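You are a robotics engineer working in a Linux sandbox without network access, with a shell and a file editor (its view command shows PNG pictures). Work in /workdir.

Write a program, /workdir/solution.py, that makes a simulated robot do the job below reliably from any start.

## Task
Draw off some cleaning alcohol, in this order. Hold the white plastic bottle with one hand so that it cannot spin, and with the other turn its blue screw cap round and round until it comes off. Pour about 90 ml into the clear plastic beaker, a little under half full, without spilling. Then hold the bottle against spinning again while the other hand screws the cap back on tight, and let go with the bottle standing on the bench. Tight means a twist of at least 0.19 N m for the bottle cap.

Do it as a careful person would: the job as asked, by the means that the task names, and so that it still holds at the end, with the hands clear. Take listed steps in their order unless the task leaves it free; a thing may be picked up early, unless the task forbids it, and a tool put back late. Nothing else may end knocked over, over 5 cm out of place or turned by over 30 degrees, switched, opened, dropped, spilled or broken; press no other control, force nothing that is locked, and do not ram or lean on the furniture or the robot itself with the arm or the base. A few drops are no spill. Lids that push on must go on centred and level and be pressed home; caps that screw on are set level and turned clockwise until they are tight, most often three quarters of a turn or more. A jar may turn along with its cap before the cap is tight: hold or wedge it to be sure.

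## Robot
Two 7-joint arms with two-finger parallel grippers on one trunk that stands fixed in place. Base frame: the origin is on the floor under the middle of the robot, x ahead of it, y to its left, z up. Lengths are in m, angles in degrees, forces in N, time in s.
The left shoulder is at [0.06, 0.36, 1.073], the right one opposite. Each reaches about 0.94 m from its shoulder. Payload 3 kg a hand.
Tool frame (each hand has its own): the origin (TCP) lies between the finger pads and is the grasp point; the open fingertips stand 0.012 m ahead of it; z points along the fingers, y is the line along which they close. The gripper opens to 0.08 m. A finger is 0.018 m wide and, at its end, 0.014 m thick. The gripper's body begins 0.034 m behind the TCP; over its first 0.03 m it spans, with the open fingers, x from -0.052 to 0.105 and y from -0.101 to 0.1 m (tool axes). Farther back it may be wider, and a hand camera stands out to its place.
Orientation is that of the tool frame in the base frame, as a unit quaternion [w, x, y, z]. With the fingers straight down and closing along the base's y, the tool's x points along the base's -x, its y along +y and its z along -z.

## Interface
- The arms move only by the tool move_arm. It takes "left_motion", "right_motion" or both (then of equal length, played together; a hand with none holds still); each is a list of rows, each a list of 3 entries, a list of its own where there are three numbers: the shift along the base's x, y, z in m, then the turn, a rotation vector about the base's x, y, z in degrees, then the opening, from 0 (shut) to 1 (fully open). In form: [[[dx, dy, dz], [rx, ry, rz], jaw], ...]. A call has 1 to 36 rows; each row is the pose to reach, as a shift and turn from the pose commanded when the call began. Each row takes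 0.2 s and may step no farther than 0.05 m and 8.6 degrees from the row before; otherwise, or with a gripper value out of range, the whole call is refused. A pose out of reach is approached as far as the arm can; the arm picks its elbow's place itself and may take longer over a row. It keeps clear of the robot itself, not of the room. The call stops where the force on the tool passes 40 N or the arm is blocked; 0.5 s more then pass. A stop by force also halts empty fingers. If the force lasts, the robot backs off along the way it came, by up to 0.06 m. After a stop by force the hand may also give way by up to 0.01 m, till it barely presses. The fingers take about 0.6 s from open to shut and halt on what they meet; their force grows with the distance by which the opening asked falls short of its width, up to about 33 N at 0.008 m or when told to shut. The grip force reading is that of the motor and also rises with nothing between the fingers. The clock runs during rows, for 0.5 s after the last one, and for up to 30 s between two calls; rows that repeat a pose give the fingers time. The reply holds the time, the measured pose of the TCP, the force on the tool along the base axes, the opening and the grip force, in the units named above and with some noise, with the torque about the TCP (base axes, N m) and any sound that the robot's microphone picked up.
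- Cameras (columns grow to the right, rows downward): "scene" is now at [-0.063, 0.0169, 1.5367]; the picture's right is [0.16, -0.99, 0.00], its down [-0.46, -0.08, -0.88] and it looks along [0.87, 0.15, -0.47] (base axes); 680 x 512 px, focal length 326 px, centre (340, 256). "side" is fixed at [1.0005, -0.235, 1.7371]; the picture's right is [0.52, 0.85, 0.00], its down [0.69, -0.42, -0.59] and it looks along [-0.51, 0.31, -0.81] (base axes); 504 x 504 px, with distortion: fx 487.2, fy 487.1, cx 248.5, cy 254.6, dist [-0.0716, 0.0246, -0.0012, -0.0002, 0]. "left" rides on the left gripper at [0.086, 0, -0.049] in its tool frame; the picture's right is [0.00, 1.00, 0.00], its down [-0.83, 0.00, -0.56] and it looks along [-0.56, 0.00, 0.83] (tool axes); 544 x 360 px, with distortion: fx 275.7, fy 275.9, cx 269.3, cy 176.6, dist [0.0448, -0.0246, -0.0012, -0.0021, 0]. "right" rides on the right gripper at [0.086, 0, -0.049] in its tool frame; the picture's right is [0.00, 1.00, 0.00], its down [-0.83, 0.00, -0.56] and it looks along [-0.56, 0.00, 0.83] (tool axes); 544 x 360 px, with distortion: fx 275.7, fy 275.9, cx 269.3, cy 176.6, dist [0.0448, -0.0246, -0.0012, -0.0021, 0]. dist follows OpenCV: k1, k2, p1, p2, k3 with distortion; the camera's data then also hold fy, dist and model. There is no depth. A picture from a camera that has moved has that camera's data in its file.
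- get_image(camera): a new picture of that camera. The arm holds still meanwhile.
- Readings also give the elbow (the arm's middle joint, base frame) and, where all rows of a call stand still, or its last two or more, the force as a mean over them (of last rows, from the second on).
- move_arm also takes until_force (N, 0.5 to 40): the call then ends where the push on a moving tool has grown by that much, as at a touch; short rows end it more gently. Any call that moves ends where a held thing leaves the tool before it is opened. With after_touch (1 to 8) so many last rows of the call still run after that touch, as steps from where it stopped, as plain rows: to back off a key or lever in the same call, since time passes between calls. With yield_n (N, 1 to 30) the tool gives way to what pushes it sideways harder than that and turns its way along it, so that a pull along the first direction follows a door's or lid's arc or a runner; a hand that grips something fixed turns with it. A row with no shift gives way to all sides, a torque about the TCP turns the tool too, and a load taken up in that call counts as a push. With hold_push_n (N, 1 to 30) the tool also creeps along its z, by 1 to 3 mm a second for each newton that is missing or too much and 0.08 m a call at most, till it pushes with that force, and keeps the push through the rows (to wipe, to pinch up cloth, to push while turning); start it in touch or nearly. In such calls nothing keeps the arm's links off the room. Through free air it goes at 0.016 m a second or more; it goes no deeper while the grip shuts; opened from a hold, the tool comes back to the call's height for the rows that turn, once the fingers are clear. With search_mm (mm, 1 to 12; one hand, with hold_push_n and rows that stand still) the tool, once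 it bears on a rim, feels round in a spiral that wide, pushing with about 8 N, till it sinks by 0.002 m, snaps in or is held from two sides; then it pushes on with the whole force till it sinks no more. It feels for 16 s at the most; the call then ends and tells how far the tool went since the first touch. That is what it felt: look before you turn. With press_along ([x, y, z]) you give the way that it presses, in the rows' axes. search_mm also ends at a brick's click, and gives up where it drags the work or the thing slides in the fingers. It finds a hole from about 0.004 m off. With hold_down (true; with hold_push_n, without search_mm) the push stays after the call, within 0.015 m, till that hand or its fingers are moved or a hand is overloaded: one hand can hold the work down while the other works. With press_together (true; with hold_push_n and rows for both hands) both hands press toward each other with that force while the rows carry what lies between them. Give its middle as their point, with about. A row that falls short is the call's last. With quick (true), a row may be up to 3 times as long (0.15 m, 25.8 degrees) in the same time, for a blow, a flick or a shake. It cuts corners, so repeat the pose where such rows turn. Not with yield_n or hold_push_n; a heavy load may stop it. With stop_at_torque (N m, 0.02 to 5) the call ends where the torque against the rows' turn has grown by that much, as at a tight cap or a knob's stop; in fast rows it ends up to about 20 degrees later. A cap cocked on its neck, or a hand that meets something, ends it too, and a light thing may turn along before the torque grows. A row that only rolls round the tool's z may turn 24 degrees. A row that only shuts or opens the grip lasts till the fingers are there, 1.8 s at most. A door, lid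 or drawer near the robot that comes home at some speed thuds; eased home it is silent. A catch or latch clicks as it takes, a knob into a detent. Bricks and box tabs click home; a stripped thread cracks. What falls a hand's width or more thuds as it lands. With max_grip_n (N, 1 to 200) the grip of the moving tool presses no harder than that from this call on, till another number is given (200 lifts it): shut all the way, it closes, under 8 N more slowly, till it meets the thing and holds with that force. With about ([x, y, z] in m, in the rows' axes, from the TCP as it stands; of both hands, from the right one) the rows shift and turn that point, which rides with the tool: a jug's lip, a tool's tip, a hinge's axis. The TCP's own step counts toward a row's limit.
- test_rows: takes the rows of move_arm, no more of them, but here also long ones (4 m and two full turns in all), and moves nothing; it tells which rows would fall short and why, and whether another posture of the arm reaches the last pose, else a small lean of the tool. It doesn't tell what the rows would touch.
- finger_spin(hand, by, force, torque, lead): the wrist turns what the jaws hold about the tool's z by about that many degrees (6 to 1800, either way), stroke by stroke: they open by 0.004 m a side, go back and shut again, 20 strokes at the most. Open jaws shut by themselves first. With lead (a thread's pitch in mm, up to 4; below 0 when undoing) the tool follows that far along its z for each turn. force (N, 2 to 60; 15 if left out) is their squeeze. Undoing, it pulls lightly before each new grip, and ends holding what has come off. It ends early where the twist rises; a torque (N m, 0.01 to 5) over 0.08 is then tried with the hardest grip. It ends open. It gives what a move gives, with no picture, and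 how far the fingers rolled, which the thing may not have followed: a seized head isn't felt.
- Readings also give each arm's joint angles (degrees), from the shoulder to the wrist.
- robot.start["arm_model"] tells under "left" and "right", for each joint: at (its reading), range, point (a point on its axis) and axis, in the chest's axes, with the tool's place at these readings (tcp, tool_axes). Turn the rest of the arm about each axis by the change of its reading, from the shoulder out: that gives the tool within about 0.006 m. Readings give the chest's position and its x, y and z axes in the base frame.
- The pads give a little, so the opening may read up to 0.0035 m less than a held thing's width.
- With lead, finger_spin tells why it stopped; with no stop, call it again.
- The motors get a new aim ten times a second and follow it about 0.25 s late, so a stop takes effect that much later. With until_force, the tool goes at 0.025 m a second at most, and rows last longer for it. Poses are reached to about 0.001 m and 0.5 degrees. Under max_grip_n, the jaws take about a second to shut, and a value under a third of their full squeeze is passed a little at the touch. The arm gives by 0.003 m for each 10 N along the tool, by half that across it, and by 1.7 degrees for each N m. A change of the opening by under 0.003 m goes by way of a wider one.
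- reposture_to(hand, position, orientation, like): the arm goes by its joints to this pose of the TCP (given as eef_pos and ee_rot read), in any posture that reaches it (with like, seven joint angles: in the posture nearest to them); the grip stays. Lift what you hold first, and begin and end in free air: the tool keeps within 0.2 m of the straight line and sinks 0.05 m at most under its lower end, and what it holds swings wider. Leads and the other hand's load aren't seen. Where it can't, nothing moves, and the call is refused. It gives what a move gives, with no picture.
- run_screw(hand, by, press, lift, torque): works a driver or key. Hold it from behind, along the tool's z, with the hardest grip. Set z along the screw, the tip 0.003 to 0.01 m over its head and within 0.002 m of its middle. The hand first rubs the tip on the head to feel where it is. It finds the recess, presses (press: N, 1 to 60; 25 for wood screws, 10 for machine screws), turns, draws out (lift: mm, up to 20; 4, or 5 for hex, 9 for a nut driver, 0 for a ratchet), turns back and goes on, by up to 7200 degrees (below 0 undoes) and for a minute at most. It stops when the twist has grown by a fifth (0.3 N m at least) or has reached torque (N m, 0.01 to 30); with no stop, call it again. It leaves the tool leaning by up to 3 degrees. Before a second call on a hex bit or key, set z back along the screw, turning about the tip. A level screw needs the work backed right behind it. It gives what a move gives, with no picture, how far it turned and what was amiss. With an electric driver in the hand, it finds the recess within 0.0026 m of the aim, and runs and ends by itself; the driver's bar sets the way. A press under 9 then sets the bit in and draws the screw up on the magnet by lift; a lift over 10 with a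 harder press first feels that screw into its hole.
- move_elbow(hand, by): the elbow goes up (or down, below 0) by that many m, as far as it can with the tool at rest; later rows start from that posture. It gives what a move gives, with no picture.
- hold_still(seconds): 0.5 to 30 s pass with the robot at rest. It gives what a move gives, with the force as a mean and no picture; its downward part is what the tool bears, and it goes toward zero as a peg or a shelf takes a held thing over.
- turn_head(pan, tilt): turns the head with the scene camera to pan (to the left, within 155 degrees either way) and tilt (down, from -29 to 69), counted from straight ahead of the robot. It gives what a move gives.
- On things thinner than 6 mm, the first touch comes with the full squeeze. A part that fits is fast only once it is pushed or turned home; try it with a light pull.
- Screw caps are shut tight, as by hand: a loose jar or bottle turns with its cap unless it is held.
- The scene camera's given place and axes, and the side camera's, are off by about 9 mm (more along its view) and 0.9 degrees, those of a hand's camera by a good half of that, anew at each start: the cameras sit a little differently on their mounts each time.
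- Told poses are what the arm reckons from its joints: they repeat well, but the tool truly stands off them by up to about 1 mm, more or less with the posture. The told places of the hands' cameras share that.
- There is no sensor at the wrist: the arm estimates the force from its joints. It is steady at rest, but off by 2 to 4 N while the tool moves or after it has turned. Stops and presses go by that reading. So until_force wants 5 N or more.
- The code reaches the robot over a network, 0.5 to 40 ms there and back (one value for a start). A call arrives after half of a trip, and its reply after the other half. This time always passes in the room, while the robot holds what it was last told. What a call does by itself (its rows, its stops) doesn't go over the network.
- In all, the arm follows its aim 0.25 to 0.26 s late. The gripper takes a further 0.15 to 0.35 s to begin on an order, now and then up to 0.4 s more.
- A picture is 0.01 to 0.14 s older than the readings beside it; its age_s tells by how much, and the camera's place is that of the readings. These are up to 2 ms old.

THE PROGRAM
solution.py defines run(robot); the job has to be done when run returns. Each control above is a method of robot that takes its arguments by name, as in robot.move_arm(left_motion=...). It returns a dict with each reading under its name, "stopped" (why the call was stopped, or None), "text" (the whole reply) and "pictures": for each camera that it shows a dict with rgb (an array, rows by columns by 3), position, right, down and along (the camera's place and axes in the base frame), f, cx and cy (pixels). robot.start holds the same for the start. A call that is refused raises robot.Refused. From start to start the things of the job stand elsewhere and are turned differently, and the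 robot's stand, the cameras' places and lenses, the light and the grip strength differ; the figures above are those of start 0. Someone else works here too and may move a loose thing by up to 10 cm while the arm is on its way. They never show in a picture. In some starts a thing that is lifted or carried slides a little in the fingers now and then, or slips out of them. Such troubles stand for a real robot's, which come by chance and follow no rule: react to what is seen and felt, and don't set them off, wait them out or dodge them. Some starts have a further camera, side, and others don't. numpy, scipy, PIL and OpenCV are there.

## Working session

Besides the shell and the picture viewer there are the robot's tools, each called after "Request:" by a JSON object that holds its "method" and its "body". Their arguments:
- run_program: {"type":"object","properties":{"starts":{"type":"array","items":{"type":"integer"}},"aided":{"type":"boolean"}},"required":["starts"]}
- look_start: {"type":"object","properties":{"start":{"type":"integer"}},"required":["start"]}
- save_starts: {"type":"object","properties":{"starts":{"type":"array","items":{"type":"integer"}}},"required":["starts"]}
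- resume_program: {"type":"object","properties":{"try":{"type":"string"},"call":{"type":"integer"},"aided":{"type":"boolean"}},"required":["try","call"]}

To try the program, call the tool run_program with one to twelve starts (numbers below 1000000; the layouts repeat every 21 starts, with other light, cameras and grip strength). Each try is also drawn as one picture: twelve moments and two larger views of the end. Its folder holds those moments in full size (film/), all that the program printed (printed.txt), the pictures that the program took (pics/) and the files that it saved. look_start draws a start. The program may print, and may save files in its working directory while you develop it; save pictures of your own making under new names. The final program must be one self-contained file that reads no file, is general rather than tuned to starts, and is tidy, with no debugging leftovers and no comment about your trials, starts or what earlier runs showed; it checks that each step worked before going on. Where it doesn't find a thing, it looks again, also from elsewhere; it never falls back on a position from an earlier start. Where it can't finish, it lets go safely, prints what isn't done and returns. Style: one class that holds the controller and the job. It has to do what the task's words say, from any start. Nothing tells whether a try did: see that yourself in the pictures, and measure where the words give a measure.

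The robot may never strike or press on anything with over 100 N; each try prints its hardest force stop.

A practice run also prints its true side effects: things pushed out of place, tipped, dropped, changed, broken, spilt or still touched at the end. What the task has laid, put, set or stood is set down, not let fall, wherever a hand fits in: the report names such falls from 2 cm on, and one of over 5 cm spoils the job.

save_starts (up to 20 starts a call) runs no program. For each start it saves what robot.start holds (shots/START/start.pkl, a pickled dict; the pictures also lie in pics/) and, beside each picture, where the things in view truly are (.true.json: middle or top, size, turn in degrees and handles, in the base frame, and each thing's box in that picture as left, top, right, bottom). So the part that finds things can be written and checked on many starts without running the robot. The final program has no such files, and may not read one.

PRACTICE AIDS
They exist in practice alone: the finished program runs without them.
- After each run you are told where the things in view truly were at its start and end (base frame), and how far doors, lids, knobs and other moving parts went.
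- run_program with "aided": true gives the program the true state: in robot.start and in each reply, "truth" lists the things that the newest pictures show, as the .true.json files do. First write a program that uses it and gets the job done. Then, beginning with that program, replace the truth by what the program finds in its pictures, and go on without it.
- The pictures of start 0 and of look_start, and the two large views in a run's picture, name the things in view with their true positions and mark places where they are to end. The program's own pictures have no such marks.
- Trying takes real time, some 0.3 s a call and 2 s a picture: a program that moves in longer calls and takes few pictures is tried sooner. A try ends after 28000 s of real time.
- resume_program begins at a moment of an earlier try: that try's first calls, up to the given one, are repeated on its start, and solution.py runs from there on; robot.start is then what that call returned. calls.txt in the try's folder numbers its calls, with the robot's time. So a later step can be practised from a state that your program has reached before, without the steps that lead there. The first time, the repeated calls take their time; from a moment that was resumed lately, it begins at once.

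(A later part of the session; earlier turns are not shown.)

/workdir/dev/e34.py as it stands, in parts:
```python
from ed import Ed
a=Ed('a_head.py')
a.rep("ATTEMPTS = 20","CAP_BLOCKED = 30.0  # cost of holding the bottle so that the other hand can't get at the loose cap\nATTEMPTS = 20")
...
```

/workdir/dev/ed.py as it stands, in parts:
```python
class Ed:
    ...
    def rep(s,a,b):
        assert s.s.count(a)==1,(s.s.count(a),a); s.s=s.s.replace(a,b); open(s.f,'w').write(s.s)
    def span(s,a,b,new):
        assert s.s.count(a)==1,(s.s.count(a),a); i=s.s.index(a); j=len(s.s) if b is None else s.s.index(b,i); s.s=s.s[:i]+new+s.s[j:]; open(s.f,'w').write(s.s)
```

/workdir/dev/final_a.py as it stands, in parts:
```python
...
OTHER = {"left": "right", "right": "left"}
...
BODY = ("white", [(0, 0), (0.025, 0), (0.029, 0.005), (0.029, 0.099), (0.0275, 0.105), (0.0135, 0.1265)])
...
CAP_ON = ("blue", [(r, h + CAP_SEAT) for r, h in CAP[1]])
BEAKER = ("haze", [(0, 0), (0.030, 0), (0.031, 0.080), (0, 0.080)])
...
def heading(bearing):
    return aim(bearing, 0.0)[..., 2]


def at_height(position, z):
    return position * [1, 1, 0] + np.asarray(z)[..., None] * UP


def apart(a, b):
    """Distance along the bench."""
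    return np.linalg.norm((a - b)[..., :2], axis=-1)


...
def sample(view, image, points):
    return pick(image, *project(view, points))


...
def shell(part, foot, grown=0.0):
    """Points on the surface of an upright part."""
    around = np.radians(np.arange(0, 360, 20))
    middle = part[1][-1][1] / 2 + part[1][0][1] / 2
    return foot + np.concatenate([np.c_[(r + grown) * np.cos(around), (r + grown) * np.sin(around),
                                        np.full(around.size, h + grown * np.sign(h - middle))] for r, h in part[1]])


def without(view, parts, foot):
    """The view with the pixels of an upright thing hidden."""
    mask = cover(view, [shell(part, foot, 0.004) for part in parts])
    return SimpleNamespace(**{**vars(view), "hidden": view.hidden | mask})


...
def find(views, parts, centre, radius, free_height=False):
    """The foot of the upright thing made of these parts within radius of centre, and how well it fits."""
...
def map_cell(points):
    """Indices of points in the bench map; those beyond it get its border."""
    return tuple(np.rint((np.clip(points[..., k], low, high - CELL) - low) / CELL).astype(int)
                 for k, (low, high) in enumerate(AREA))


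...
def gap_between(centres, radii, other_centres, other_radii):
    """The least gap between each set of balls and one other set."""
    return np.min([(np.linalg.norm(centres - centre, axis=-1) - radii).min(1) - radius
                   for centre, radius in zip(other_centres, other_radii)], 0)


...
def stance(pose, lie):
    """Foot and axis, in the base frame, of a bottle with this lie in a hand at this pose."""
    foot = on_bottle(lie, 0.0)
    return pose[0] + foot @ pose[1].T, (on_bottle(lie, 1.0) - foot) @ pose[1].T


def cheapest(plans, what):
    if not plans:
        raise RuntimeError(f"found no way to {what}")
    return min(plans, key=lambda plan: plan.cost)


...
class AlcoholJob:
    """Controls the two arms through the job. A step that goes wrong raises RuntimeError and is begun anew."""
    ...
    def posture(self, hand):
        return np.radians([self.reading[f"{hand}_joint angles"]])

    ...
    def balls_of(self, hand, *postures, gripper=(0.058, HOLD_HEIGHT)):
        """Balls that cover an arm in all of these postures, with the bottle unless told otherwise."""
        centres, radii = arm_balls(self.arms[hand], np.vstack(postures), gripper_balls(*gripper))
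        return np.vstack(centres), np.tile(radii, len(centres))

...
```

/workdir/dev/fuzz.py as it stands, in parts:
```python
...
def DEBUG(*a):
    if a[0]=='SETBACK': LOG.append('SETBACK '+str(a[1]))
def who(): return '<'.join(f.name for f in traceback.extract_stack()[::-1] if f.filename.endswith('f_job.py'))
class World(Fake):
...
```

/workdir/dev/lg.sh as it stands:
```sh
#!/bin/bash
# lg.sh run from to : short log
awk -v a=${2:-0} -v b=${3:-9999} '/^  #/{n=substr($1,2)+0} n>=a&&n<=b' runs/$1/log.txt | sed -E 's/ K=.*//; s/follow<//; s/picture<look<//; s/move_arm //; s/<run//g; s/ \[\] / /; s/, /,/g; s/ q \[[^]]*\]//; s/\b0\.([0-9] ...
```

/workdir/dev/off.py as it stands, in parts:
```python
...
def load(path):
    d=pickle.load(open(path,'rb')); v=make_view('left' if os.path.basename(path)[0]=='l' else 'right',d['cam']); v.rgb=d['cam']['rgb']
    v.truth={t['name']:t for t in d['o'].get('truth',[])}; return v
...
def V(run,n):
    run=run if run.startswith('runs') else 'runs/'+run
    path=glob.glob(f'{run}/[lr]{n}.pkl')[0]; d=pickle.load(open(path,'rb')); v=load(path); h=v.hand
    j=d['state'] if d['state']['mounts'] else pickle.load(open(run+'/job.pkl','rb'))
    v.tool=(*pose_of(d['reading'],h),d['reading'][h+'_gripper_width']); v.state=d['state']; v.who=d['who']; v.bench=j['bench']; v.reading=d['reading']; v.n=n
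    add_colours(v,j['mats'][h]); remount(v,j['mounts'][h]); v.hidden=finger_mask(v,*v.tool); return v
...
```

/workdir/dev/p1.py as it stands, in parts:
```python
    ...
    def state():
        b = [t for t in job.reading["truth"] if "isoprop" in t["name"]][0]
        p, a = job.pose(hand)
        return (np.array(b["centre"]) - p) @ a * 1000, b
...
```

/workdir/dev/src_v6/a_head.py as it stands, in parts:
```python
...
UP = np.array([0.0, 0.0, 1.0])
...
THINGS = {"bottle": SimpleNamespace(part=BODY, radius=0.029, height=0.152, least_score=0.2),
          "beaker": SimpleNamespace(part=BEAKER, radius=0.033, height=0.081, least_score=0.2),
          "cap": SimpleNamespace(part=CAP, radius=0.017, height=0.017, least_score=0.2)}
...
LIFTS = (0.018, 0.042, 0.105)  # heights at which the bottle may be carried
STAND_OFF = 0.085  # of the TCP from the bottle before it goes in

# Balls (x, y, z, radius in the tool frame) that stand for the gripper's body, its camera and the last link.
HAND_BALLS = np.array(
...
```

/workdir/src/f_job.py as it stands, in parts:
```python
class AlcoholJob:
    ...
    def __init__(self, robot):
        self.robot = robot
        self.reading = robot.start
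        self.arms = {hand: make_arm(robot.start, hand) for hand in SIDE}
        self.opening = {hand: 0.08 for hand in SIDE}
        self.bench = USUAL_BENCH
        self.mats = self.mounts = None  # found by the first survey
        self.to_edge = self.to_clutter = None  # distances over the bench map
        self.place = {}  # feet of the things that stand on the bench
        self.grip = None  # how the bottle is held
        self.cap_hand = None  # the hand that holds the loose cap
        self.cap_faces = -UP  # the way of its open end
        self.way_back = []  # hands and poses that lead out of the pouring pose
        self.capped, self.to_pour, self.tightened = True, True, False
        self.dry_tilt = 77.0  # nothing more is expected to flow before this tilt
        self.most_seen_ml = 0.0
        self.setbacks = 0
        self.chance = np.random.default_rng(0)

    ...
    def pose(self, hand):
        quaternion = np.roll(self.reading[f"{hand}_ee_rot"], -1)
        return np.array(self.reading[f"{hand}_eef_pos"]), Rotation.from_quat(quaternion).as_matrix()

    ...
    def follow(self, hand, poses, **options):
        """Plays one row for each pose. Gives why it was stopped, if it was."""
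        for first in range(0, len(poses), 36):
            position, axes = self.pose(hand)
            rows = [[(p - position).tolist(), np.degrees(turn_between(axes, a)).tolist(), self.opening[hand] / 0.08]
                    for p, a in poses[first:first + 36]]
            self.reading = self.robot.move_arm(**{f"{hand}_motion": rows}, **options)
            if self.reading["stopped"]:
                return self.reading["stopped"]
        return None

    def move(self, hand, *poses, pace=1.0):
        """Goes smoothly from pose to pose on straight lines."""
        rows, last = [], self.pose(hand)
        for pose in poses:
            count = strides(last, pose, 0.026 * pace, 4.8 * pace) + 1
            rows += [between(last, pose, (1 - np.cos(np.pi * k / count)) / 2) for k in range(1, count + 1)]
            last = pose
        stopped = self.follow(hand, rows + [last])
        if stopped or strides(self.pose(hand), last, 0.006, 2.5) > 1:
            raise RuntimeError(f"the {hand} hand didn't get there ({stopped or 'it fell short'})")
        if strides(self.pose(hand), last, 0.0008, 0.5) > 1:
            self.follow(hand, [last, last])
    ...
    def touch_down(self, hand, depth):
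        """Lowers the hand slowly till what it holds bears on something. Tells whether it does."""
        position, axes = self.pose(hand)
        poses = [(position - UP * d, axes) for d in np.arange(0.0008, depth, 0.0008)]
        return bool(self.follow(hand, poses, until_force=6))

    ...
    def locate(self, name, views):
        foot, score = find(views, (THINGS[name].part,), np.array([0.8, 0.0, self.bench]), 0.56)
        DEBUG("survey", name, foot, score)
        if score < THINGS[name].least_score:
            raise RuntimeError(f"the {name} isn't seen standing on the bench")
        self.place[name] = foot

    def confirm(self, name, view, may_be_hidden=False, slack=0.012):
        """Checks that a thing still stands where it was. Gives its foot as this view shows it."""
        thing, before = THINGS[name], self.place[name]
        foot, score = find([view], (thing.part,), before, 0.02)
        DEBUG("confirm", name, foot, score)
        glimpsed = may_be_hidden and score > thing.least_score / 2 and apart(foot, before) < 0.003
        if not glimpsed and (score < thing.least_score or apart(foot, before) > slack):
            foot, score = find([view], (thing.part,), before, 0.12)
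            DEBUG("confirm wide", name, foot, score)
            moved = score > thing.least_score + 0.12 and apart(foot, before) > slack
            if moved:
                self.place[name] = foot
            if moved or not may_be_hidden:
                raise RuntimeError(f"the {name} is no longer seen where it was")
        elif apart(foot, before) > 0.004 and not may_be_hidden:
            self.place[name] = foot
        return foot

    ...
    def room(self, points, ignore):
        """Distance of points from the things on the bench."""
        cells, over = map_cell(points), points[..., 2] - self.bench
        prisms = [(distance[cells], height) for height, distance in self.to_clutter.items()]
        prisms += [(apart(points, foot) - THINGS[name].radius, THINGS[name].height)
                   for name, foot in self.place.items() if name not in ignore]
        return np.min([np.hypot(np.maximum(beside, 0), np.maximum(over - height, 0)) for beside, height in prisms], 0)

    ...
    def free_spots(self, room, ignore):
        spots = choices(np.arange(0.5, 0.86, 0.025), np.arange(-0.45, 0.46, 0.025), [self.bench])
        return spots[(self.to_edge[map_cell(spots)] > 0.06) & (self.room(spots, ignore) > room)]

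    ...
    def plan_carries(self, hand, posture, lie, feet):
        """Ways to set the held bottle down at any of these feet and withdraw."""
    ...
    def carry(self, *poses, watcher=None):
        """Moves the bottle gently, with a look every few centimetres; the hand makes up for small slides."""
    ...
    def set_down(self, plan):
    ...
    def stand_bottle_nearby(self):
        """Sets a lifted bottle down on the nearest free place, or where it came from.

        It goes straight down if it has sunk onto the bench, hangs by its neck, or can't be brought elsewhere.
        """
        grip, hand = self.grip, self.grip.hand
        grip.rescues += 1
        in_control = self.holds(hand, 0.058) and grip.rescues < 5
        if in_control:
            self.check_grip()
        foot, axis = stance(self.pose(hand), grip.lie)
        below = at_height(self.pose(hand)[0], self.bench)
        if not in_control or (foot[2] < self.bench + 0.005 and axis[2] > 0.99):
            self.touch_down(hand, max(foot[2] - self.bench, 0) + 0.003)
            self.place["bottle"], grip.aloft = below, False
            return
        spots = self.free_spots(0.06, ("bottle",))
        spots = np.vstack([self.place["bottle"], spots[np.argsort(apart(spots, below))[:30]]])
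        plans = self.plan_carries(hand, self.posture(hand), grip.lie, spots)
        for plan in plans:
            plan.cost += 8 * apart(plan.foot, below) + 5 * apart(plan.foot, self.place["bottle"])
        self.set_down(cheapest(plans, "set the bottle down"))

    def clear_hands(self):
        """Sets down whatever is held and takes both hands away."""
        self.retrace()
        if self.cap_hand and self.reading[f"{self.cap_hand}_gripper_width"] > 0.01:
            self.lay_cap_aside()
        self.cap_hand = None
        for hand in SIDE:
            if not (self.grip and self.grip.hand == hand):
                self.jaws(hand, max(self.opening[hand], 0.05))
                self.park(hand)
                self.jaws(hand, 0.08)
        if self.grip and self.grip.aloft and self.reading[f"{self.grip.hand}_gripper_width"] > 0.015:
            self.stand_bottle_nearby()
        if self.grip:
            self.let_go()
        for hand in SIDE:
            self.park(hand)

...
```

```bash
cd /workdir && grep -E '^(SHIFT|SETBACK|take|fetch|pour|tip|cap spot|survey)' runs/042_start182/log.txt | cut -c1-260; python - <<'EOF'
import re
last=None
for l in open('/workdir/runs/042_start182/log.txt'):
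    m=re.search(r'K=(\[.*?\]/\S+)',l)
    if m and m.group(1)!=last: last=m.group(1); print(l[:330].rstrip())
EOF
```

```text
survey bottle [0.664  0.2941 0.9033] 0.3009
survey beaker [ 0.7973 -0.1071  0.9033] 0.3952
SHIFT bottle true [0.664  0.2941 0.9033] believed [0.7413 0.267  0.9033]
fetch 1000.0 4.9665 {'cost': 0.27, 'foot': [0.7, 0.2, 0.903], 'bearing': 22.215, 'lift': 0.018}
take {'cost': 1.522, 'hand': 'left', 'foot': [0.741, 0.267, 0.903], 'bearing': 22.215, 'height': 0.078, 'start': [20, -10, 4, 136, -118, 55, -46], 'end': [15, 24, 1, 120, -136, 63, -24]}
SETBACK the bottle is no longer seen where it was
survey bottle [0.6635 0.2946 0.9033] 0.3243
survey beaker [ 0.7975 -0.1067  0.9033] 0.3997
SHIFT beaker true [ 0.7975 -0.1067  0.9033] believed [ 0.815  -0.0599  0.9033]
take {'cost': 3.412, 'hand': 'right', 'foot': [0.663, 0.295, 0.903], 'bearing': 62.321, 'height': 0.062, 'start': [9, 23, 41, 95, 141, 24, 21], 'end': [28, 62, 30, 61, 139, 27, 10]}
cap spot [0.65   0.45   0.9033] 0.8434
pour {'cost': 3.283, 'style': [45.673, -1.0, 20.0, 0.0], 'lift': 0.105, 'end': [6, 44, 14, 75, 97, 22, -33]} watch 2.1479 [0.812  0.1268 1.0597] [ 19.  48. -43.  61. 103. 104.  77.]
SETBACK the beaker is no longer seen where it was
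survey bottle [ 0.6278 -0.0467  0.9033] 0.3362
survey cap [0.6498 0.4474 0.9033] 0.5414
survey beaker [ 0.7285 -0.0332  0.9033] 0.441
take {'cost': 2.739, 'hand': 'right', 'foot': [0.628, -0.047, 0.903], 'bearing': -31.114, 'height': 0.062, 'start': [51, 8, 9, 116, -90, 92, -56], 'end': [44, 31, 2, 113, -101, 83, -35]}
pour {'cost': 2.367, 'style': [2.045, -1.0, 5.0, -30.0], 'lift': 0.018, 'end': [40, 22, -18, 114, -147, 42, -113]} watch 1.2804 [0.7082 0.0453 1.0946] [ 16.  11.  -2.  90.  14.  72. -65.]
SHIFT cap true [0.6498 0.4474 0.9033] believed [0.7144 0.4662 0.9033]
take {'cost': 0.461, 'hand': 'right', 'foot': [0.628, -0.047, 0.903], 'bearing': -1.114, 'height': 0.062, 'start': [42, -17, 5, 142, -117, 56, -46], 'end': [37, 22, 2, 128, -136, 67, -21]}
SETBACK the cap or the neck isn't seen from above
survey bottle [ 0.6289 -0.0471  0.9033] 0.3142
survey cap [0.6492 0.4483 0.9033] 0.4912
survey beaker [ 0.7286 -0.033   0.9033] 0.4474
take {'cost': 0.698, 'hand': 'right', 'foot': [0.629, -0.047, 0.903], 'bearing': -31.197, 'height': 0.062, 'start': [9, 12, 54, 116, -96, 99, -57], 'end': [11, 38, 39, 114, -116, 100, -40]}
  #1 reposture_to left travel<survey<_s<run t 1.2 [0.5199, 0.2197, 1.2202] q [14, -16, 2, 114, 1, 80, 1] F [-2.3, -0.6, 0.3] w 0.0799 [] B=[0.664, 0.297, 0.976]/0 C=[0.664, 0.297, 1.045]/0 K=[0.797, -0.107, 0.942]/0
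  #133 move_arm right follow<move<carry<tilt_to t 259.1 [0.8284, -0.1572, 1.0241] q [-11, 38, 24, 94, 125, 44, 28] F [1.5, -0.6, -2.2] w 0.0567 [] B=[0.83, -0.155, 1.035]/0 C=[0.649, 0.451, 0.91]/0 K=[0.797, -0.106, 0.943]/1
  #134 move_arm right follow<move<carry<tilt_to t 260.0 [0.8275, -0.1561, 1.0245] q [-11, 38, 24, 94, 124, 45, 28] F [1.9, -1.6, -3.1] w 0.0567 [] B=[0.829, -0.154, 1.035]/0 C=[0.649, 0.451, 0.91]/0 K=[0.796, -0.105, 0.943]/3
  #137 move_arm right follow<move<carry<tilt_to t 266.2 [0.8416, -0.1429, 1.0244] q [-3, 40, 15, 84, 92, 45, 14] F [0.3, -0.6, -3.4] w 0.0567 [] B=[0.836, -0.134, 1.031]/45 C=[0.649, 0.451, 0.91]/0 K=[0.797, -0.107, 0.942]/0
  #147 move_arm right follow<move<retrace<clear_hands t 282.6 [0.8278, -0.156, 1.0241] q [-11, 38, 25, 94, 124, 44, 28] F [1.7, -0.5, -3.1] w 0.0567 [] B=[0.829, -0.154, 1.035]/0 C=[0.649, 0.451, 0.91]/0 K=[0.796, -0.106, 0.943]/2
  #150 reposture_to left travel<park<clear_hands<run t 286.6 [0.7071, 0.3043, 1.2363] q [9, 19, -26, 83, 67, 98, 39] F [2.1, 4.2, -0.4] w 0.0799 [] B=[0.829, -0.153, 1.036]/0 C=[0.649, 0.451, 0.91]/0 K=[0.795, -0.106, 0.943]/3
  #151 reposture_to left travel<park<clear_hands<run t 288.2 [0.5593, 0.3476, 1.2537] q [1, -7, -13, 104, 34, 94, 1] F [1.4, 1.6, 2.0] w 0.0799 [] B=[0.829, -0.153, 1.036]/0 C=[0.649, 0.451, 0.91]/0 K=[0.795, -0.106, 0.943]/2
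  #155 move_arm right follow<move<carry<set_down t 294.8 [0.8279, -0.1564, 1.0082] q [-11, 40, 24, 94, 124, 45, 27] F [1.0, -2.7, -2.3] w 0.0567 [] B=[0.829, -0.154, 1.019]/0 C=[0.649, 0.451, 0.91]/0 K=[0.794, -0.107, 0.942]/1
  #157 move_arm right follow<move<carry<set_down t 298.3 [0.7598, -0.1199, 1.0084] q [-12, 31, 28, 108, 134, 48, 19] F [1.7, -1.6, -2.4] w 0.0567 [] B=[0.761, -0.118, 1.019]/0 C=[0.649, 0.451, 0.91]/0 K=[0.745, -0.061, 0.943]/1
  #159 move_arm right follow<move<carry<set_down t 301.5 [0.6939, -0.0839, 1.0084] q [-11, 24, 31, 120, 142, 50, 13] F [0.8, -1.8, -3.8] w 0.0567 [] B=[0.695, -0.082, 1.02]/0 C=[0.649, 0.451, 0.91]/0 K=[0.728, -0.032, 0.942]/0
```

View /workdir/runs/042_start182/film.png

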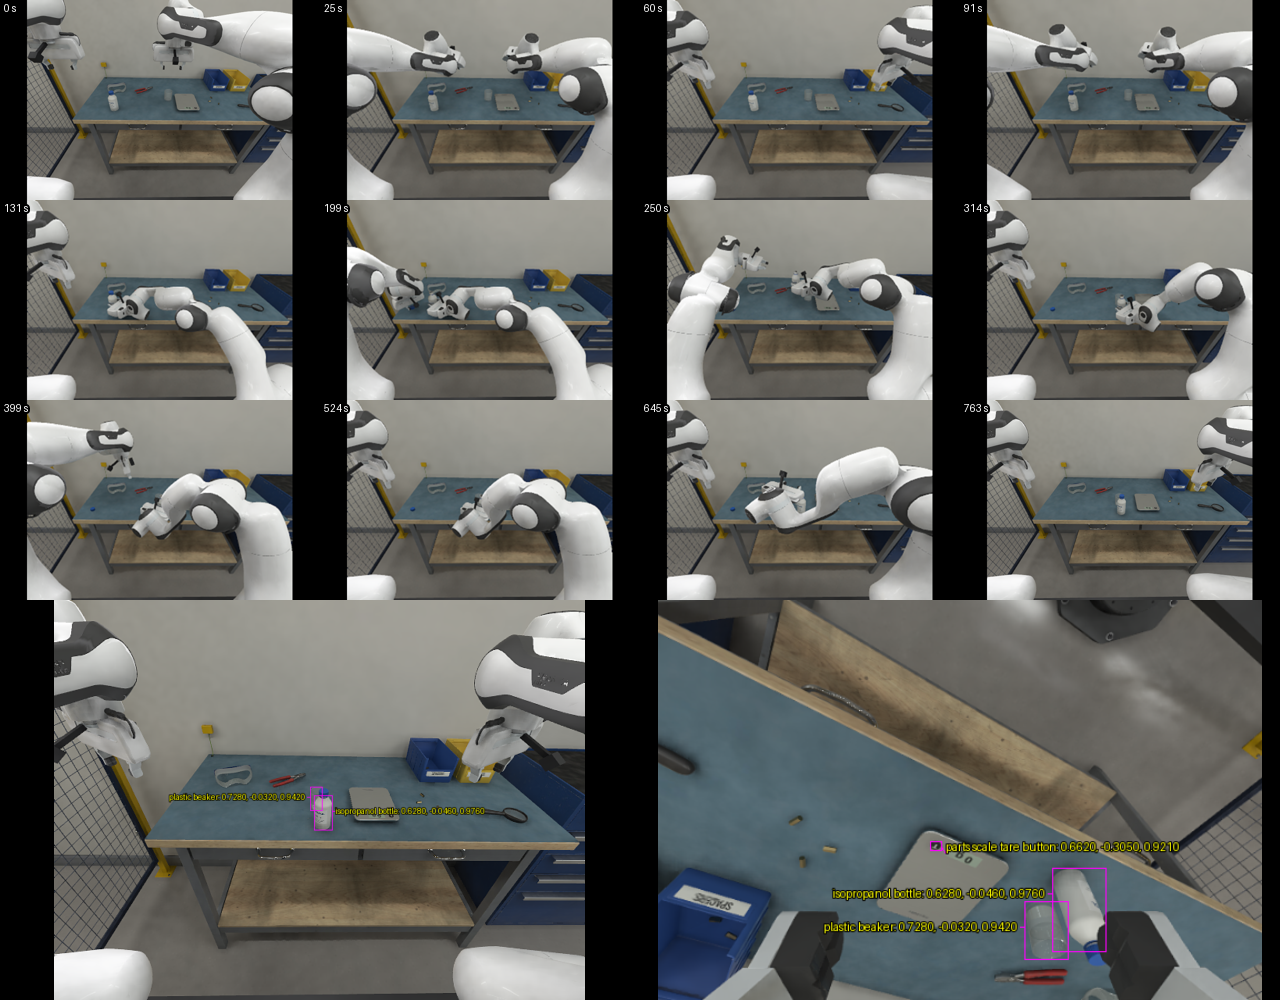

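```bash
cd /workdir && dev/lg.sh 042_start182 60 146 200 | grep -v -E 'in hand|follow|move<|jaws' | head -110; ls runs/042_start182/*.pkl | sed 's/.*\///' | sort -k1.2n | tr '\n' ' ' | cut -c1-900; cat dev/off.py
```

```text
  #61 pic right picture<survey<_s B=[.664,.297,.976]/0 C=[.664,.297,1.045]/0
survey bottle [.6635 .2946 .9033] .3243
capped -.002 .6325
survey beaker [ .7975 -.1067  .9033] .3997
thing [ .7502 -.2519] 1585 .0
thing [ .7393 -.514 ] 15 .0
thing [ .7709 -.4495] 11 .0
thing [ .8243 -.4807] 21 .0
thing [.9279 .1077] 334 .0
thing [.9398 .3427] 532 .45
thing [ .9852 -.5056] 134 .01
thing [1.119  .5074] 21 .0
SHIFT beaker true [ .7975 -.1067  .9033] believed [ .815  -.0599  .9033]
take {'cost': 3.412,'hand': 'right','foot': [.663,.295,.903],'bearing': 62.321,'height': .062,'start': [9,23,41,95,141,24,21],'end': [28,62,30,61,139,27,10]}
  #62 reposture_to left travel<park<take_bottle<hold_for_capping t 108.2 [.5854,.3214,1.2432] F [-4.0,1.5,1.8] w .0799 B=[.664,.297,.976]/0 C=[.664,.297,1.045]/0
  #63 reposture_to left travel<park<take_bottle<hold_for_capping t 110.6 [.4204,.3997,1.2497] F [.3,.8,.8] w .0799 B=[.664,.297,.976]/0 C=[.664,.297,1.045]/0
  #64 reposture_to right travel<take_bottle<hold_for_capping<uncap t 112.8 [.6753,.0146,1.2041] F [2.2,-.7,.0] w .0799 B=[.664,.297,.976]/0 C=[.664,.297,1.045]/0
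  #65 reposture_to right travel<take_bottle<hold_for_capping<uncap t 115.0 [.6442,.1105,1.2015] F [2.0,-.4,-1.9] w .0799 B=[.664,.297,.976]/0 C=[.664,.297,1.045]/0
  #66 reposture_to right travel<take_bottle<hold_for_capping<uncap t 117.2 [.6049,.1846,1.1831] F [2.0,-2.6,-.7] w .0799 B=[.664,.297,.976]/0 C=[.664,.297,1.045]/0
  #69 pic right take_bottle<hold_for_capping B=[.664,.297,.976]/0 C=[.664,.297,1.045]/0
confirm bottle [.6641 .2954 .9033] .4371
confirm beaker [ .795  -.0799  .9033] .0
confirm wide beaker [ .695  -.1799  .9033] .0
  #72 pic right take_bottle<hold_for_capping B=[.664,.297,.976]/0 C=[.664,.297,1.045]/0
confirm bottle [.6635 .2948 .9033] .3396
confirm beaker [ .795  -.0799  .9033] .0
confirm wide beaker [ .695  -.1799  .9033] .0
  #74 pic right take_bottle<hold_for_capping B=[.664,.297,.976]/0 C=[.664,.297,1.045]/0
confirm bottle [.6645 .2955 .9033] .3678
confirm beaker [ .795  -.0799  .9033] .0
confirm wide beaker [ .695  -.1799  .9033] .0
  #78 pic right see_in_hand<take_bottle B=[.664,.297,.976]/0 C=[.664,.297,1.046]/0
  #79 reposture_to left travel<sight<uncap t 135.2 [.6638,.2944,1.1834] F [-2.5,3.5,1.2] w .0799 B=[.664,.297,.976]/0 C=[.664,.297,1.046]/0
  #81 pic left sight<uncap B=[.664,.297,.976]/0 C=[.664,.297,1.046]/0
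  #82 left sight<uncap t 139.1 [.6628,.2953,1.1135] F [-1.5,-1.0,.0] w .0799 B=[.664,.297,.976]/0 C=[.664,.297,1.046]/0
  #85 pic left sight<uncap B=[.664,.297,.976]/0 C=[.664,.297,1.046]/0
sight [.6635 .2946 1.038 ] [.6629 .296  1.0355] .7965
  #90 finger_spin left uncap<<module> t 187.9 [.6639,.2971,1.0577] F [-1.7,-3.2,.0] w .0305 ['fingers rolled: -411.0','strokes: 4','stopped: it has come off its thread and is still held'] B=[.664,.297
cap spot [.65   .45   .9033] .8434
  #96 left touch_down<lay_cap_aside<uncap t 204.6 [.6497,.4507,.9145] F [-.9,.6,.8] w .0305 ["stopped in row 22 (left hand): the force on the tool changed by as much as was asked; the commanded pose n
  #102 pic left confirm_cap<lay_cap_aside B=[.664,.297,.976]/0 C=[.649,.451,.91]/0
attitude [.6484 .4486 .9033] .7975 [  .6418   .4442 212.1552] .5245
hollow [np.float32(-.23274763),0]
pour {'cost': 3.283,'style': [45.673,-1.0,20.0,.0],'lift': .105,'end': [6,44,14,75,97,22,-33]} watch 2.1479 [.812  .1268 1.0597] [ 19.  48. -43.  61. 103. 104.  77.]
  #104 reposture_to left travel<pour t 224.9 [.7043,.378,1.1633] F [.6,2.2,.7] w .0799 B=[.664,.297,.976]/0 C=[.649,.451,.91]/0
  #105 reposture_to left travel<pour t 226.4 [.7673,.2998,1.1633] F [.0,.5,1.8] w .0799 B=[.664,.297,.976]/0 C=[.649,.451,.91]/0
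  #106 reposture_to left travel<pour t 227.9 [.8111,.2112,1.1837] F [2.0,1.8,1.3] w .0799 B=[.664,.297,.976]/0 C=[.649,.451,.91]/0
  #107 pic left pour B=[.664,.297,.976]/0 C=[.649,.451,.91]/0
confirm beaker [ .7968 -.0908  .9033] .2047
confirm wide beaker [ .8239 -.2038  .9033] .2881
  #109 pic right see_in_hand<check_grip B=[.664,.297,1.029]/0 C=[.649,.451,.91]/0
  #110 pic left carry<pour B=[.664,.297,1.029]/0 C=[.649,.451,.91]/0
confirm beaker [ .797  -.0916  .9033] .2028
confirm wide beaker [ .8236 -.2044  .9033] .2784
  #112 pic right see_in_hand<check_grip B=[.664,.297,1.081]/0 C=[.649,.451,.91]/0
  #113 pic left carry<pour B=[.664,.297,1.081]/0 C=[.649,.451,.91]/0
confirm beaker [ .797  -.091   .9033] .2053
confirm wide beaker [ .8247 -.2045  .9033] .28
  #115 pic right see_in_hand<check_grip B=[.692,.222,1.081]/0 C=[.649,.451,.91]/0
  #116 pic left carry<pour B=[.692,.222,1.081]/0 C=[.649,.451,.91]/0
confirm beaker [ .7967 -.0916  .9033] .2174
confirm wide beaker [ .8232 -.2046  .9033] .2827
  #119 pic right see_in_hand<check_grip B=[.72,.147,1.082]/0 C=[.649,.451,.91]/0
  #120 pic left carry<pour B=[.72,.147,1.081]/0 C=[.649,.451,.91]/0
confirm beaker [ .7967 -.0911  .9033] .2096
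confirm wide beaker [ .8232 -.2046  .9033] .2761
  #122 pic right see_in_hand<check_grip B=[.747,.071,1.081]/0 C=[.649,.451,.91]/0
  #123 pic left carry<pour B=[.747,.071,1.081]/0 C=[.649,.451,.91]/0
confirm beaker [ .7973 -.0916  .9033] .1306
confirm wide beaker [ .8245 -.2044  .9033] .2791
  #125 pic right see_in_hand<check_grip B=[.774,-.004,1.081]/0 C=[.649,.451,.91]/0
  #126 pic left carry<pour B=[.774,-.004,1.081]/0 C=[.649,.451,.91]/0
confirm beaker [ .7971 -.0905  .9033] .1204
confirm wide beaker [ .8264 -.2018  .9033] .2023
  #128 pic right see_in_hand<check_grip B=[.802,-.079,1.081]/0 C=[.649,.451,.91]/0
  #129 pic left carry<pour B=[.802,-.079,1.081]/0 C=[.649,.451,.91]/0
confirm beaker [ .7966 -.0916  .9033] .2199
confirm wide beaker [ .7962 -.1052  .9033] .2734
  #131 pic right see_in_hand<check_grip B=[.829,-.154,1.081]/0 C=[.649,.451,.91]/0
  #132 pic left carry<pour B=[.829,-.154,1.081]/0 C=[.649,.451,.91]/0
confirm beaker [ .7969 -.0911  .9033] .2262
confirm wide beaker [ .7965 -.1054  .9033] .2845
  #135 pic right see_in_hand<check_grip B=[.829,-.154,1.035]/0 C=[.649,.451,.91]/0
  #136 pic left carry<tilt_to B=[.829,-.154,1.036]/0 C=[.649,.451,.91]/0
confirm beaker [ .7956 -.0916  .9033] .2275
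confirm wide beaker [ .7956 -.1061  .9033] .2891
  #138 pic right see_in_hand<check_grip B=[.836,-.134,1.031]/45 C=[.649,.451,.91]/0
  #139 pic left carry<tilt_to B=[.836,-.134,1.032]/45 C=[.649,.451,.91]/0
confirm beaker [ .7971 -.0912  .9033] .2307
confirm wide beaker [ .7964 -.106   .9033] .2868
  #142 pic left poured_ml<pour B=[.836,-.134,1.032]/45 C=[.649,.451,.91]/0
confirm beaker [ .7972 -.0916  .9033] .2064
confirm wide beaker [ .7964 -.1058  .9033] .2952
SETBACK the beaker is no longer seen where it was
  #144 hold_still right wait<retrace<clear_hands t 273.7 [.8416,-.1429,1.0245] F [.8,-1.1,-4.1] w .0567 B=[.836,-.134,1.032]/45 C=[.649,.451,.91]/0
  #146 hold_still right wait<retrace<clear_hands t 278.1 [.8416,-.1429,1.0245] F [.1,-.7,-2.7] w .0567 B=[.836,-.134,1.032]/45 C=[.649,.451,.91]/0
job.pkl l2.pkl l4.pkl l6.pkl l8.pkl l10.pkl r12.pkl r15.pkl r17.pkl r19.pkl r21.pkl l28.pkl l38.pkl l40.pkl l43.pkl l46.pkl l48.pkl r50.pkl r53.pkl r56.pkl r59.pkl r61.pkl r69.pkl r72.pkl r74.pkl r78.pkl l81.pkl l85.pkl l102.pkl l107.pkl r109.pkl l110.pkl r112.pkl l113.pkl r115.pkl l116.pkl r119.pkl l120.pkl r122.pkl l123.pkl r125.pkl l126.pkl r128.pkl l129.pkl r131.pkl l132.pkl r135.pkl l136.pkl r138.pkl l139.pkl l142.pkl r154.pkl r156.pkl r158.pkl r160.pkl r162.pkl r168.pkl r170.pkl l176.pkl l179.pkl l181.pkl l183.pkl l186.pkl r188.pkl r190.pkl r192.pkl r194.pkl r196.pkl r202.pkl r204.pkl r206.pkl r211.pkl l213.pkl r215.pkl l216.pkl r219.pkl l220.pkl r223.pkl l224.pkl r226.pkl l227.pkl r230.pkl l231.pkl l233.pkl r235.pkl l236.pkl r239.pkl l240.pkl r244.pkl l245.pkl r249.pkl l250.pkl r253.pkl l254.pkl r257.pkl l258.pkl r261.pkl l262.pkl r265.pkl l266.pkl r270.pkl l271.pkl l274.pkl r282.
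import pickle,sys,glob,time,os
import numpy as np
np.set_printoptions(precision=3,suppress=True,linewidth=200)
VERB=[0]
def DEBUG(*a):
    if VERB[0]: print(*a)
AREA=((0.42,1.16),(-0.56,0.56))
for f in sorted(glob.glob('/workdir/src/[a-y]_*.py')): exec(compile(open(f).read(),f,'exec'))
def load(path):
    d=pickle.load(open(path,'rb')); v=make_view('left' if os.path.basename(path)[0]=='l' else 'right',d['cam']); v.rgb=d['cam']['rgb']
    v.truth={t['name']:t for t in d['o'].get('truth',[])}; return v
def survey(run,idx=range(5)):
    views=[load(f'{run}/{h}{i}.pkl') for h in 'lr' for i in idx]
    zone=lattice(np.arange(.65,.96,.01),np.arange(-.3,.31,.01),[0.9])
    for h in SIDE:
        s=np.array([[sample(v,v.log[...,k].copy(),zone).ravel() for k in range(3)] for v in views if v.hand==h])
        s=np.moveaxis(s,1,0).reshape(3,-1)
        mat=(np.nanmedian(s-s[1],1)+np.nanmedian(s[1])).astype(np.float32)
        for v in views:
            if v.hand==h: add_colours(v,mat)
    return views
def cal(run):
    views=survey(run)
    if not os.path.exists(run+'/cal.pkl'): pickle.dump(calibrate(views),open(run+'/cal.pkl','wb'))
    m,z=pickle.load(open(run+'/cal.pkl','rb'))
    for v in views: prep(v,m)
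    return views,m,z
def show(ims,nc=3,name='v'):
    h=max(i.shape[0] for i in ims); w=max(i.shape[1] for i in ims)
    W=np.zeros((h*((len(ims)+nc-1)//nc),w*nc,3),np.uint8)
    for k,i in enumerate(ims):
        if i.ndim==2: i=np.repeat(i[...,None],3,2)
        W[(k//nc)*h:(k//nc)*h+i.shape[0],(k%nc)*w:(k%nc)*w+i.shape[1]]=np.clip(np.nan_to_num(i),0,255)
    cv2.imwrite(f'/workdir/dev/{name}.png',W[...,::-1])

CA=np.array([[0,1,0],[-np.cos(np.radians(34.2)),0,-np.sin(np.radians(34.2))],[-np.sin(np.radians(34.2)),0,np.cos(np.radians(34.2))]])
def prep(v,m,w=0.08):
    remount(v,m[v.hand]); R=v.told[1].T@CA; v.tool=(v.told[0]-R@CAMERA,R); v.hidden=finger_mask(v,*v.tool,w)
def draw(v,items,im=None):
    im=v.rgb.copy() if im is None else im
    e=v.hidden^ndimage.binary_erosion(v.hidden); im[e]=(255,255,0)
    for parts,foot,ax in items:
        for c,prof in parts:
            u,w=project(v,outline(v.position,prof,foot[None],ax[None],8))
            for a,b in zip(u.ravel(),w.ravel()):
                if 0<=a<im.shape[1]-1 and 0<=b<im.shape[0]-1: im[int(round(b)),int(round(a))]=(255,0,0)
    return im

def pose_of(rd,h): return np.array(rd[h+'_eef_pos']),Rotation.from_quat(np.roll(rd[h+'_ee_rot'],-1)).as_matrix()
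def V(run,n):
    run=run if run.startswith('runs') else 'runs/'+run
    path=glob.glob(f'{run}/[lr]{n}.pkl')[0]; d=pickle.load(open(path,'rb')); v=load(path); h=v.hand
    j=d['state'] if d['state']['mounts'] else pickle.load(open(run+'/job.pkl','rb'))
    v.tool=(*pose_of(d['reading'],h),d['reading'][h+'_gripper_width']); v.state=d['state']; v.who=d['who']; v.bench=j['bench']; v.reading=d['reading']; v.n=n
    add_colours(v,j['mats'][h]); remount(v,j['mounts'][h]); v.hidden=finger_mask(v,*v.tool); return v
def pics(run,who=''):
    run=run if run.startswith('runs') else 'runs/'+run
    return [int(l.split()[0][1:]) for l in open(run+'/log.txt') if ' pic ' in l and who in l]
def rect(v,centre,half=0.06,n=320):
    """upright virtual view centred on a point"""
    d=unit(centre-v.position); r=unit(np.cross(d,UP)); u=np.cross(r,d)
    s=np.linspace(-half,half,n); P=centre+s[None,:,None]*r-s[:,None,None]*u
    return np.stack([sample(v,v.rgb[...,k].astype(np.float32),P) for k in range(3)],-1)
```

```bash
cd /workdir && for r in $(grep -l 'no longer seen' runs/0[23]*/printed.txt | cut -d/ -f2); do echo "== $r"; grep -B2 -E '^SETBACK.*no longer' runs/$r/log.txt | grep -v '^--' | head -6 | cut -c1-100; grep -E '^survey (beaker|bottle)' runs/$r/log.txt | head -6 | awk '{printf "%s ", $0} END{print ""}' | sed 's/survey //g'; done; du -sh runs; ls runs/*/log.txt | cut -d/ -f2 | cut -d_ -f1 | uniq -c | tr '\n' ' '; ls runs/0*/l*.pkl | cut -d/ -f2 | cut -d_ -f1 | uniq -c | tr '\n' ' '
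```

```text
== 023_start6
confirm bottle [0.6512 0.1299 0.9034] 0.4368
confirm wide bottle [0.6513 0.1298 0.9034] 0.4379
SETBACK the bottle is no longer seen where it was
bottle [0.6685 0.1247 0.9034] 0.3596 beaker [0.7646 0.0794 0.9034] 0.4896 bottle [0.6703 0.1218 0.9034] 0.3759 beaker [0.7648 0.0791 0.9034] 0.4854 bottle [0.6718 0.1193 0.9034] 0.3711 beaker [0.7648 0.0789 0.9034] 0.4657 
== 026_start110
confirm bottle [0.679  0.213  0.9038] 0.4524
confirm wide bottle [0.679  0.213  0.9038] 0.4526
SETBACK the bottle is no longer seen where it was
bottle [0.8334 0.1266 0.9038] 0.3653 beaker [0.6608 0.0779 0.9038] 0.4651 bottle [0.6804 0.2133 0.9038] 0.3431 beaker [0.6609 0.0775 0.9038] 0.468 bottle [0.6822 0.2124 0.9038] 0.3639 beaker [0.6609 0.0777 0.9038] 0.5003 
== 026_start116
confirm bottle [ 0.8106 -0.0507  0.9039] 0.289
confirm wide bottle [ 0.8095 -0.0551  0.9039] 0.3692
SETBACK the bottle is no longer seen where it was
bottle [ 0.8577 -0.0558  0.9039] 0.3685 beaker [0.7333 0.0378 0.9039] 0.4603 bottle [ 0.8081 -0.0535  0.9039] 0.3504 beaker [0.7334 0.0375 0.9039] 0.4644 
== 026_start117
confirm bottle [0.6498 0.0312 0.902 ] 0.4916
confirm wide bottle [0.6499 0.0312 0.902 ] 0.4917
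SETBACK the bottle is no longer seen where it was
bottle [0.6567 0.0212 0.902 ] 0.3242 beaker [ 0.635  -0.1812  0.902 ] 0.3244 bottle [0.6487 0.031  0.902 ] 0.3206 beaker [ 0.6349 -0.1812  0.902 ] 0.2939 
== 027_start124
confirm beaker [0.6851 0.0406 0.8978] 0.3563
confirm wide beaker [ 0.6914 -0.0071  0.8978] 0.5128
SETBACK the beaker is no longer seen where it was
confirm beaker [0.6854 0.0833 0.8978] 0.1055
confirm wide beaker [ 0.6654 -0.0072  0.8978] 0.4898
SETBACK the beaker is no longer seen where it was
bottle [0.7243 0.2356 0.8978] 0.3477 beaker [0.683  0.0564 0.8978] 0.4432 bottle [0.6761 0.2016 0.8978] 0.3528 beaker [0.6831 0.0562 0.8978] 0.4435 bottle [0.6753 0.1992 0.8978] 0.3357 beaker [0.6831 0.0564 0.8978] 0.4407 
== 027_start130
confirm bottle [ 0.6985 -0.0259  0.9012] 0.5272
confirm wide bottle [ 0.6984 -0.0259  0.9012] 0.5273
SETBACK the bottle is no longer seen where it was
bottle [0.7633 0.0642 0.9012] 0.3783 beaker [0.9571 0.1773 0.9012] 0.4335 bottle [ 0.6978 -0.026   0.9012] 0.3587 beaker [0.9573 0.1771 0.9012] 0.4206 
== 027_start134
confirm beaker [0.723  0.0953 0.9007] 0.4024
confirm wide beaker [0.7229 0.0954 0.9007] 0.4025
SETBACK the beaker is no longer seen where it was
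confirm beaker [0.7227 0.0948 0.9007] 0.4047
confirm wide beaker [0.7228 0.095  0.9007] 0.4054
SETBACK the beaker is no longer seen where it was
bottle [0.8552 0.1819 0.9007] 0.3507 beaker [0.7266 0.1069 0.9007] 0.4483 bottle [0.8552 0.182  0.9007] 0.3525 beaker [0.7266 0.1067 0.9007] 0.447 bottle [0.8551 0.1818 0.9007] 0.3449 beaker [0.7265 0.1069 0.9007] 0.4398 
== 028_start143
confirm bottle [0.8076 0.1744 0.9016] 0.3932
confirm wide bottle [0.8075 0.1743 0.9016] 0.3935
SETBACK the bottle is no longer seen where it was
bottle [0.8778 0.1122 0.9016] 0.3759 beaker [ 0.7683 -0.0428  0.9016] 0.4913 bottle [0.8761 0.1105 0.9016] 0.3783 beaker [ 0.7684 -0.043   0.9016] 0.4931 bottle [0.8077 0.1736 0.9016] 0.3673 beaker [ 0.7683 -0.0426  0.9016] 0.486 
== 029_start154
confirm beaker [ 0.6402 -0.1401  0.9016] 0.1759
confirm wide beaker [ 0.7185 -0.2423  0.9016] 0.3208
SETBACK the beaker is no longer seen where it was
bottle [ 0.7927 -0.0248  0.9016] 0.3678 beaker [ 0.6392 -0.1382  0.9016] 0.4099 bottle [0.6785 0.0272 0.9016] 0.354 beaker [ 0.6392 -0.1385  0.9016] 0.4162 
== 030_start159

== 030_start166

9.2G	runs
      1 010       5 012       2 017       2 018       2 019       1 020       1 021       1 022       6 023       1 024       1 025      12 026      12 027      12 028      12 029       1 036       1 037      12 038       8 039      10 042       3 003       6 004       5 005       6 006       3 008      27 014      60 015      10 017      25 018      33 019       8 021     336 023      12 024      20 025     585 026     852 027     725 028     458 029      15 037     473 038     401 039     597 042 grep: runs/030_start159/log.txt: No such file or directory
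grep: runs/030_start159/log.txt: No such file or directory
grep: runs/030_start166/log.txt: No such file or directory
grep: runs/030_start166/log.txt: No such file or directory
```

```bash
cd /workdir && cat > dev/e40.py <<'EOF'
import os
os.environ['OMP_NUM_THREADS']=os.environ['OPENBLAS_NUM_THREADS']='1'
exec(open('/workdir/dev/off.py').read()); cv2.setNumThreads(1)
rng=np.random.default_rng(0); out=[]
runs=sorted(glob.glob('runs/02[789]_*')+glob.glob('runs/03[89]_*'))[int(sys.argv[1])::2]
for run in runs:
    J=pickle.load(open(run+'/job.pkl','rb')); j=AlcoholJob.__new__(AlcoholJob); vars(j).update(J)
    for l in open(run+'/log.txt'):
        if ' pic ' not in l: continue
        who=l.split()[3]
        if not who.startswith(('picture<look<pour','picture<look<carry','picture<look<take_bottle')): continue
        n=int(l.split()[0][1:])
        try: v=V(run,n)
        except IndexError: continue
        j.reading=v.reading; P=v.state['place']
        if 'take_bottle' in who: v=without(v,(BODY,CAP_ON),P['bottle'])
        res=[]
        for K in (P['beaker'],P['beaker']+rng.uniform(.02,.1)*heading(rng.uniform(0,360))):
            pts=shell(BEAKER,K); o=OTHER[v.hand]
            clear=gap_between(np.linspace(pts,v.position,12,axis=1),0,*j.balls_of(o,j.posture(o)))>0.005
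            vis=np.mean(clear&(sample(v,v.hidden.astype(np.float32),pts)==0))
            f,s=find([v],(BEAKER,),K,0.02) if vis>0.5 else (K,0)
            res+= [vis,s,apart(f,K)]
        out.append((run,n,who.split('<')[2],*res,np.linalg.norm(v.position-P['beaker']),v.position[2]-v.bench))
pickle.dump(out,open(f'dev/e40_{sys.argv[1]}.pkl','wb'))
EOF
time (python dev/e40.py 0 & python dev/e40.py 1; wait); python - <<'EOF'
import pickle,numpy as np
o=sum((pickle.load(open(f'/workdir/dev/e40_{k}.pkl','rb')) for k in (0,1)),[])
for kind in ('pour','carry','take_bottle'):
    R=[r for r in o if r[2]==kind]; a=np.array([r[3:] for r in R]); slack=.03 if kind=='take_bottle' else .012
    ok=lambda s,d:((s>.1)&(d<.003))|((s>.2)&(d<slack))
    for t in (.7,.8,.9,.99):
        fa=(a[:,0]>t)&~ok(a[:,1],a[:,2]); det=(a[:,3]>t)&~ok(a[:,4],a[:,5])
        print(kind,t,len(a),'plain',(a[:,0]>t).sum(),'false alarms',fa.sum(),'shifted plain',(a[:,3]>t).sum(),'detected',det.sum())
    for r,f in zip(R,(a[:,0]>.8)&~ok(a[:,1],a[:,2])):
        if f: print('   ',r[0],r[1],np.round(r[3:6],3),np.round(r[9:],2))
EOF
```

```text
pour 0.7 71 plain 61 false alarms 1 shifted plain 59 detected 59
pour 0.8 71 plain 61 false alarms 1 shifted plain 59 detected 59
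pour 0.9 71 plain 58 false alarms 1 shifted plain 59 detected 59
pour 0.99 71 plain 58 false alarms 1 shifted plain 56 detected 56
    runs/027_start124 378 [1.    0.105 0.027] [0.42 0.3 ]
carry 0.7 477 plain 455 false alarms 0 shifted plain 424 detected 424
carry 0.8 477 plain 455 false alarms 0 shifted plain 423 detected 423
carry 0.9 477 plain 450 false alarms 0 shifted plain 408 detected 408
carry 0.99 477 plain 444 false alarms 0 shifted plain 355 detected 355
take_bottle 0.7 613 plain 272 false alarms 1 shifted plain 233 detected 191
take_bottle 0.8 613 plain 270 false alarms 1 shifted plain 226 detected 184
take_bottle 0.9 613 plain 230 false alarms 0 shifted plain 189 detected 155
take_bottle 0.99 613 plain 138 false alarms 0 shifted plain 128 detected 105
    runs/027_start124 596 [0.861 0.182 0.006] [0.28 0.15]
real	1m19.760s
user	2m21.494s
sys	0m1.788s
```

```bash
cd /workdir/dev && python - <<'EOF'
from ed import *
e=Ed('a_head.py')
e.rep('''STAND_OFF = 0.085  # of the TCP from the bottle before it goes in
''','''STAND_OFF = 0.085  # of the TCP from the bottle before it goes in
STRAY = 0.10  # how far someone else may move a thing
''')
e=Ed('f_job.py')
e.rep('''        self.grip = None  # how the bottle is held
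''','''        self.doubt = {}  # how far from these places the things may be that have gone missing
        self.grip = None  # how the bottle is held
''')
e.rep('''        self.place = {}
        self.locate("bottle", views)''','''        self.place, self.doubt = {}, {}
        self.locate("bottle", views)''')
e.rep('''    def confirm(self, name, view, may_be_hidden=False, slack=0.012):
''','''    def in_plain_view(self, name, view):
        """Tells whether a thing's place is in the picture, with neither the fingers nor the other arm before it."""
        points, other = shell(THINGS[name].part, self.place[name]), OTHER[view.hand]
        lines = np.linspace(points, view.position, 12, axis=1)
        past_arm = gap_between(lines, 0.005, *self.balls_of(other, self.posture(other))) > 0
        return np.mean(past_arm & (sample(view, view.hidden.astype(np.float32), points) == 0)) > 0.9

    def confirm(self, name, view, may_be_hidden=False, slack=0.012):
''')
e.rep('''            if moved:
                self.place[name] = foot
            if moved or not may_be_hidden:
                raise''','''            if moved or not may_be_hidden or self.in_plain_view(name, view):
                self.doubt[name] = STRAY
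                raise''')
e.rep('''        prisms += [(apart(points, foot) - THINGS[name].radius, THINGS[name].height)
''','''        prisms += [(apart(points, foot) - THINGS[name].radius - self.doubt.get(name, 0), THINGS[name].height)
''')
e.span('''        foot, axis = stance(self.pose(hand), grip.lie)
''','''    def clear_hands''','''        position, axes = self.pose(hand)
        foot, axis = stance((position, axes), grip.lie)
        below = at_height(position, self.bench)
        if not in_control or (foot[2] < self.bench + 0.005 and axis[2] > 0.99):
            self.touch_down(hand, max(foot[2] - self.bench, 0) + 0.003)
            self.place["bottle"], grip.aloft = below, False
            return
        if self.doubt:
            self.carry((position + (self.bench + LIFTS[-1] - foot[2]) * UP, axes))
        spots = self.free_spots(0.06, ("bottle",))
        spots = np.vstack([self.place["bottle"], spots[np.argsort(apart(spots, below))[:30]]])
        plans = self.plan_carries(hand, self.posture(hand), grip.lie, spots)
        for plan in plans:
            plan.cost += 8 * apart(plan.foot, below) + 5 * apart(plan.foot, self.place["bottle"])
        if not plans:
            self.doubt = {name: doubt / 2 for name, doubt in self.doubt.items()}
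        self.set_down(cheapest(plans, "set the bottle down"))

''')
EOF
cd /workdir && cat > dev/x9.py <<'EOF'

def _shift(self,name):
    p=self.place[name]; rng=np.random.default_rng(int(abs(p[0]*1e5+p[1]*1e6)))
    for _ in range(500):
        q=p+rng.uniform(.03,.10)*heading(rng.uniform(-180,180))
        if self.room(q[None],(name,))[0]>THINGS[name].radius+.025 and self.to_edge[map_cell(q)]>.06 and q[0]<(.88 if name=='bottle' else .96): break
    else: return
    DEBUG('SHIFT',name,'true',p,'believed',q); print('SHIFT',name,((p-q)*1000).round()[:2]); self.place[name]=q
_pour=AlcoholJob.pour; _confirm=AlcoholJob.confirm
def _p(self):
    self._n=getattr(self,'_n',0)+1; self._k=0
    if self._n==1: _shift(self,'beaker')
    _pour(self)
def _c(self,name,*a,**k):
    if name=='beaker' and getattr(self,'_n',0)==2 and self.grip and self.grip.aloft:
        self._k+=1
        if self._k==2+int(self.bench*1e6)%4: _shift(self,'beaker')
    return _confirm(self,name,*a,**k)
AlcoholJob.pour=_p; AlcoholJob.confirm=_c
ATTEMPTS=10
EOF
dev/build.sh dev/x9.py; awk 'length>120 && !/DEBUG/' src/*.py; (timeout 400 python dev/fuzz.py 110 111 112 113 > dev/o1.txt 2>&1 & timeout 400 python dev/fuzz.py 114 115 116 117 > dev/o2.txt 2>&1; wait); cat dev/o1.txt dev/o2.txt; rm -f runs/02[36]_*/[lr][0-9]*.pkl; df -h /workdir | tail -1
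```

```text
1587 solution.py
seed 110 start11 ml 90 faults 2 ok
seed 111 start12 ml 90 faults 0 ok
seed 112 start16 ml 90 faults 2 ok
seed 113 start2 ml 90 faults 3 ok
seed 114 start29 ml 90 faults 1 ok
seed 115 start3 ml 90 faults 2 ok
seed 116 start4 ml 90 faults 3 ok
seed 117 start6 ml 90 faults 0 ok
/dev/vda        252G  9.8G   72G  13% /
```

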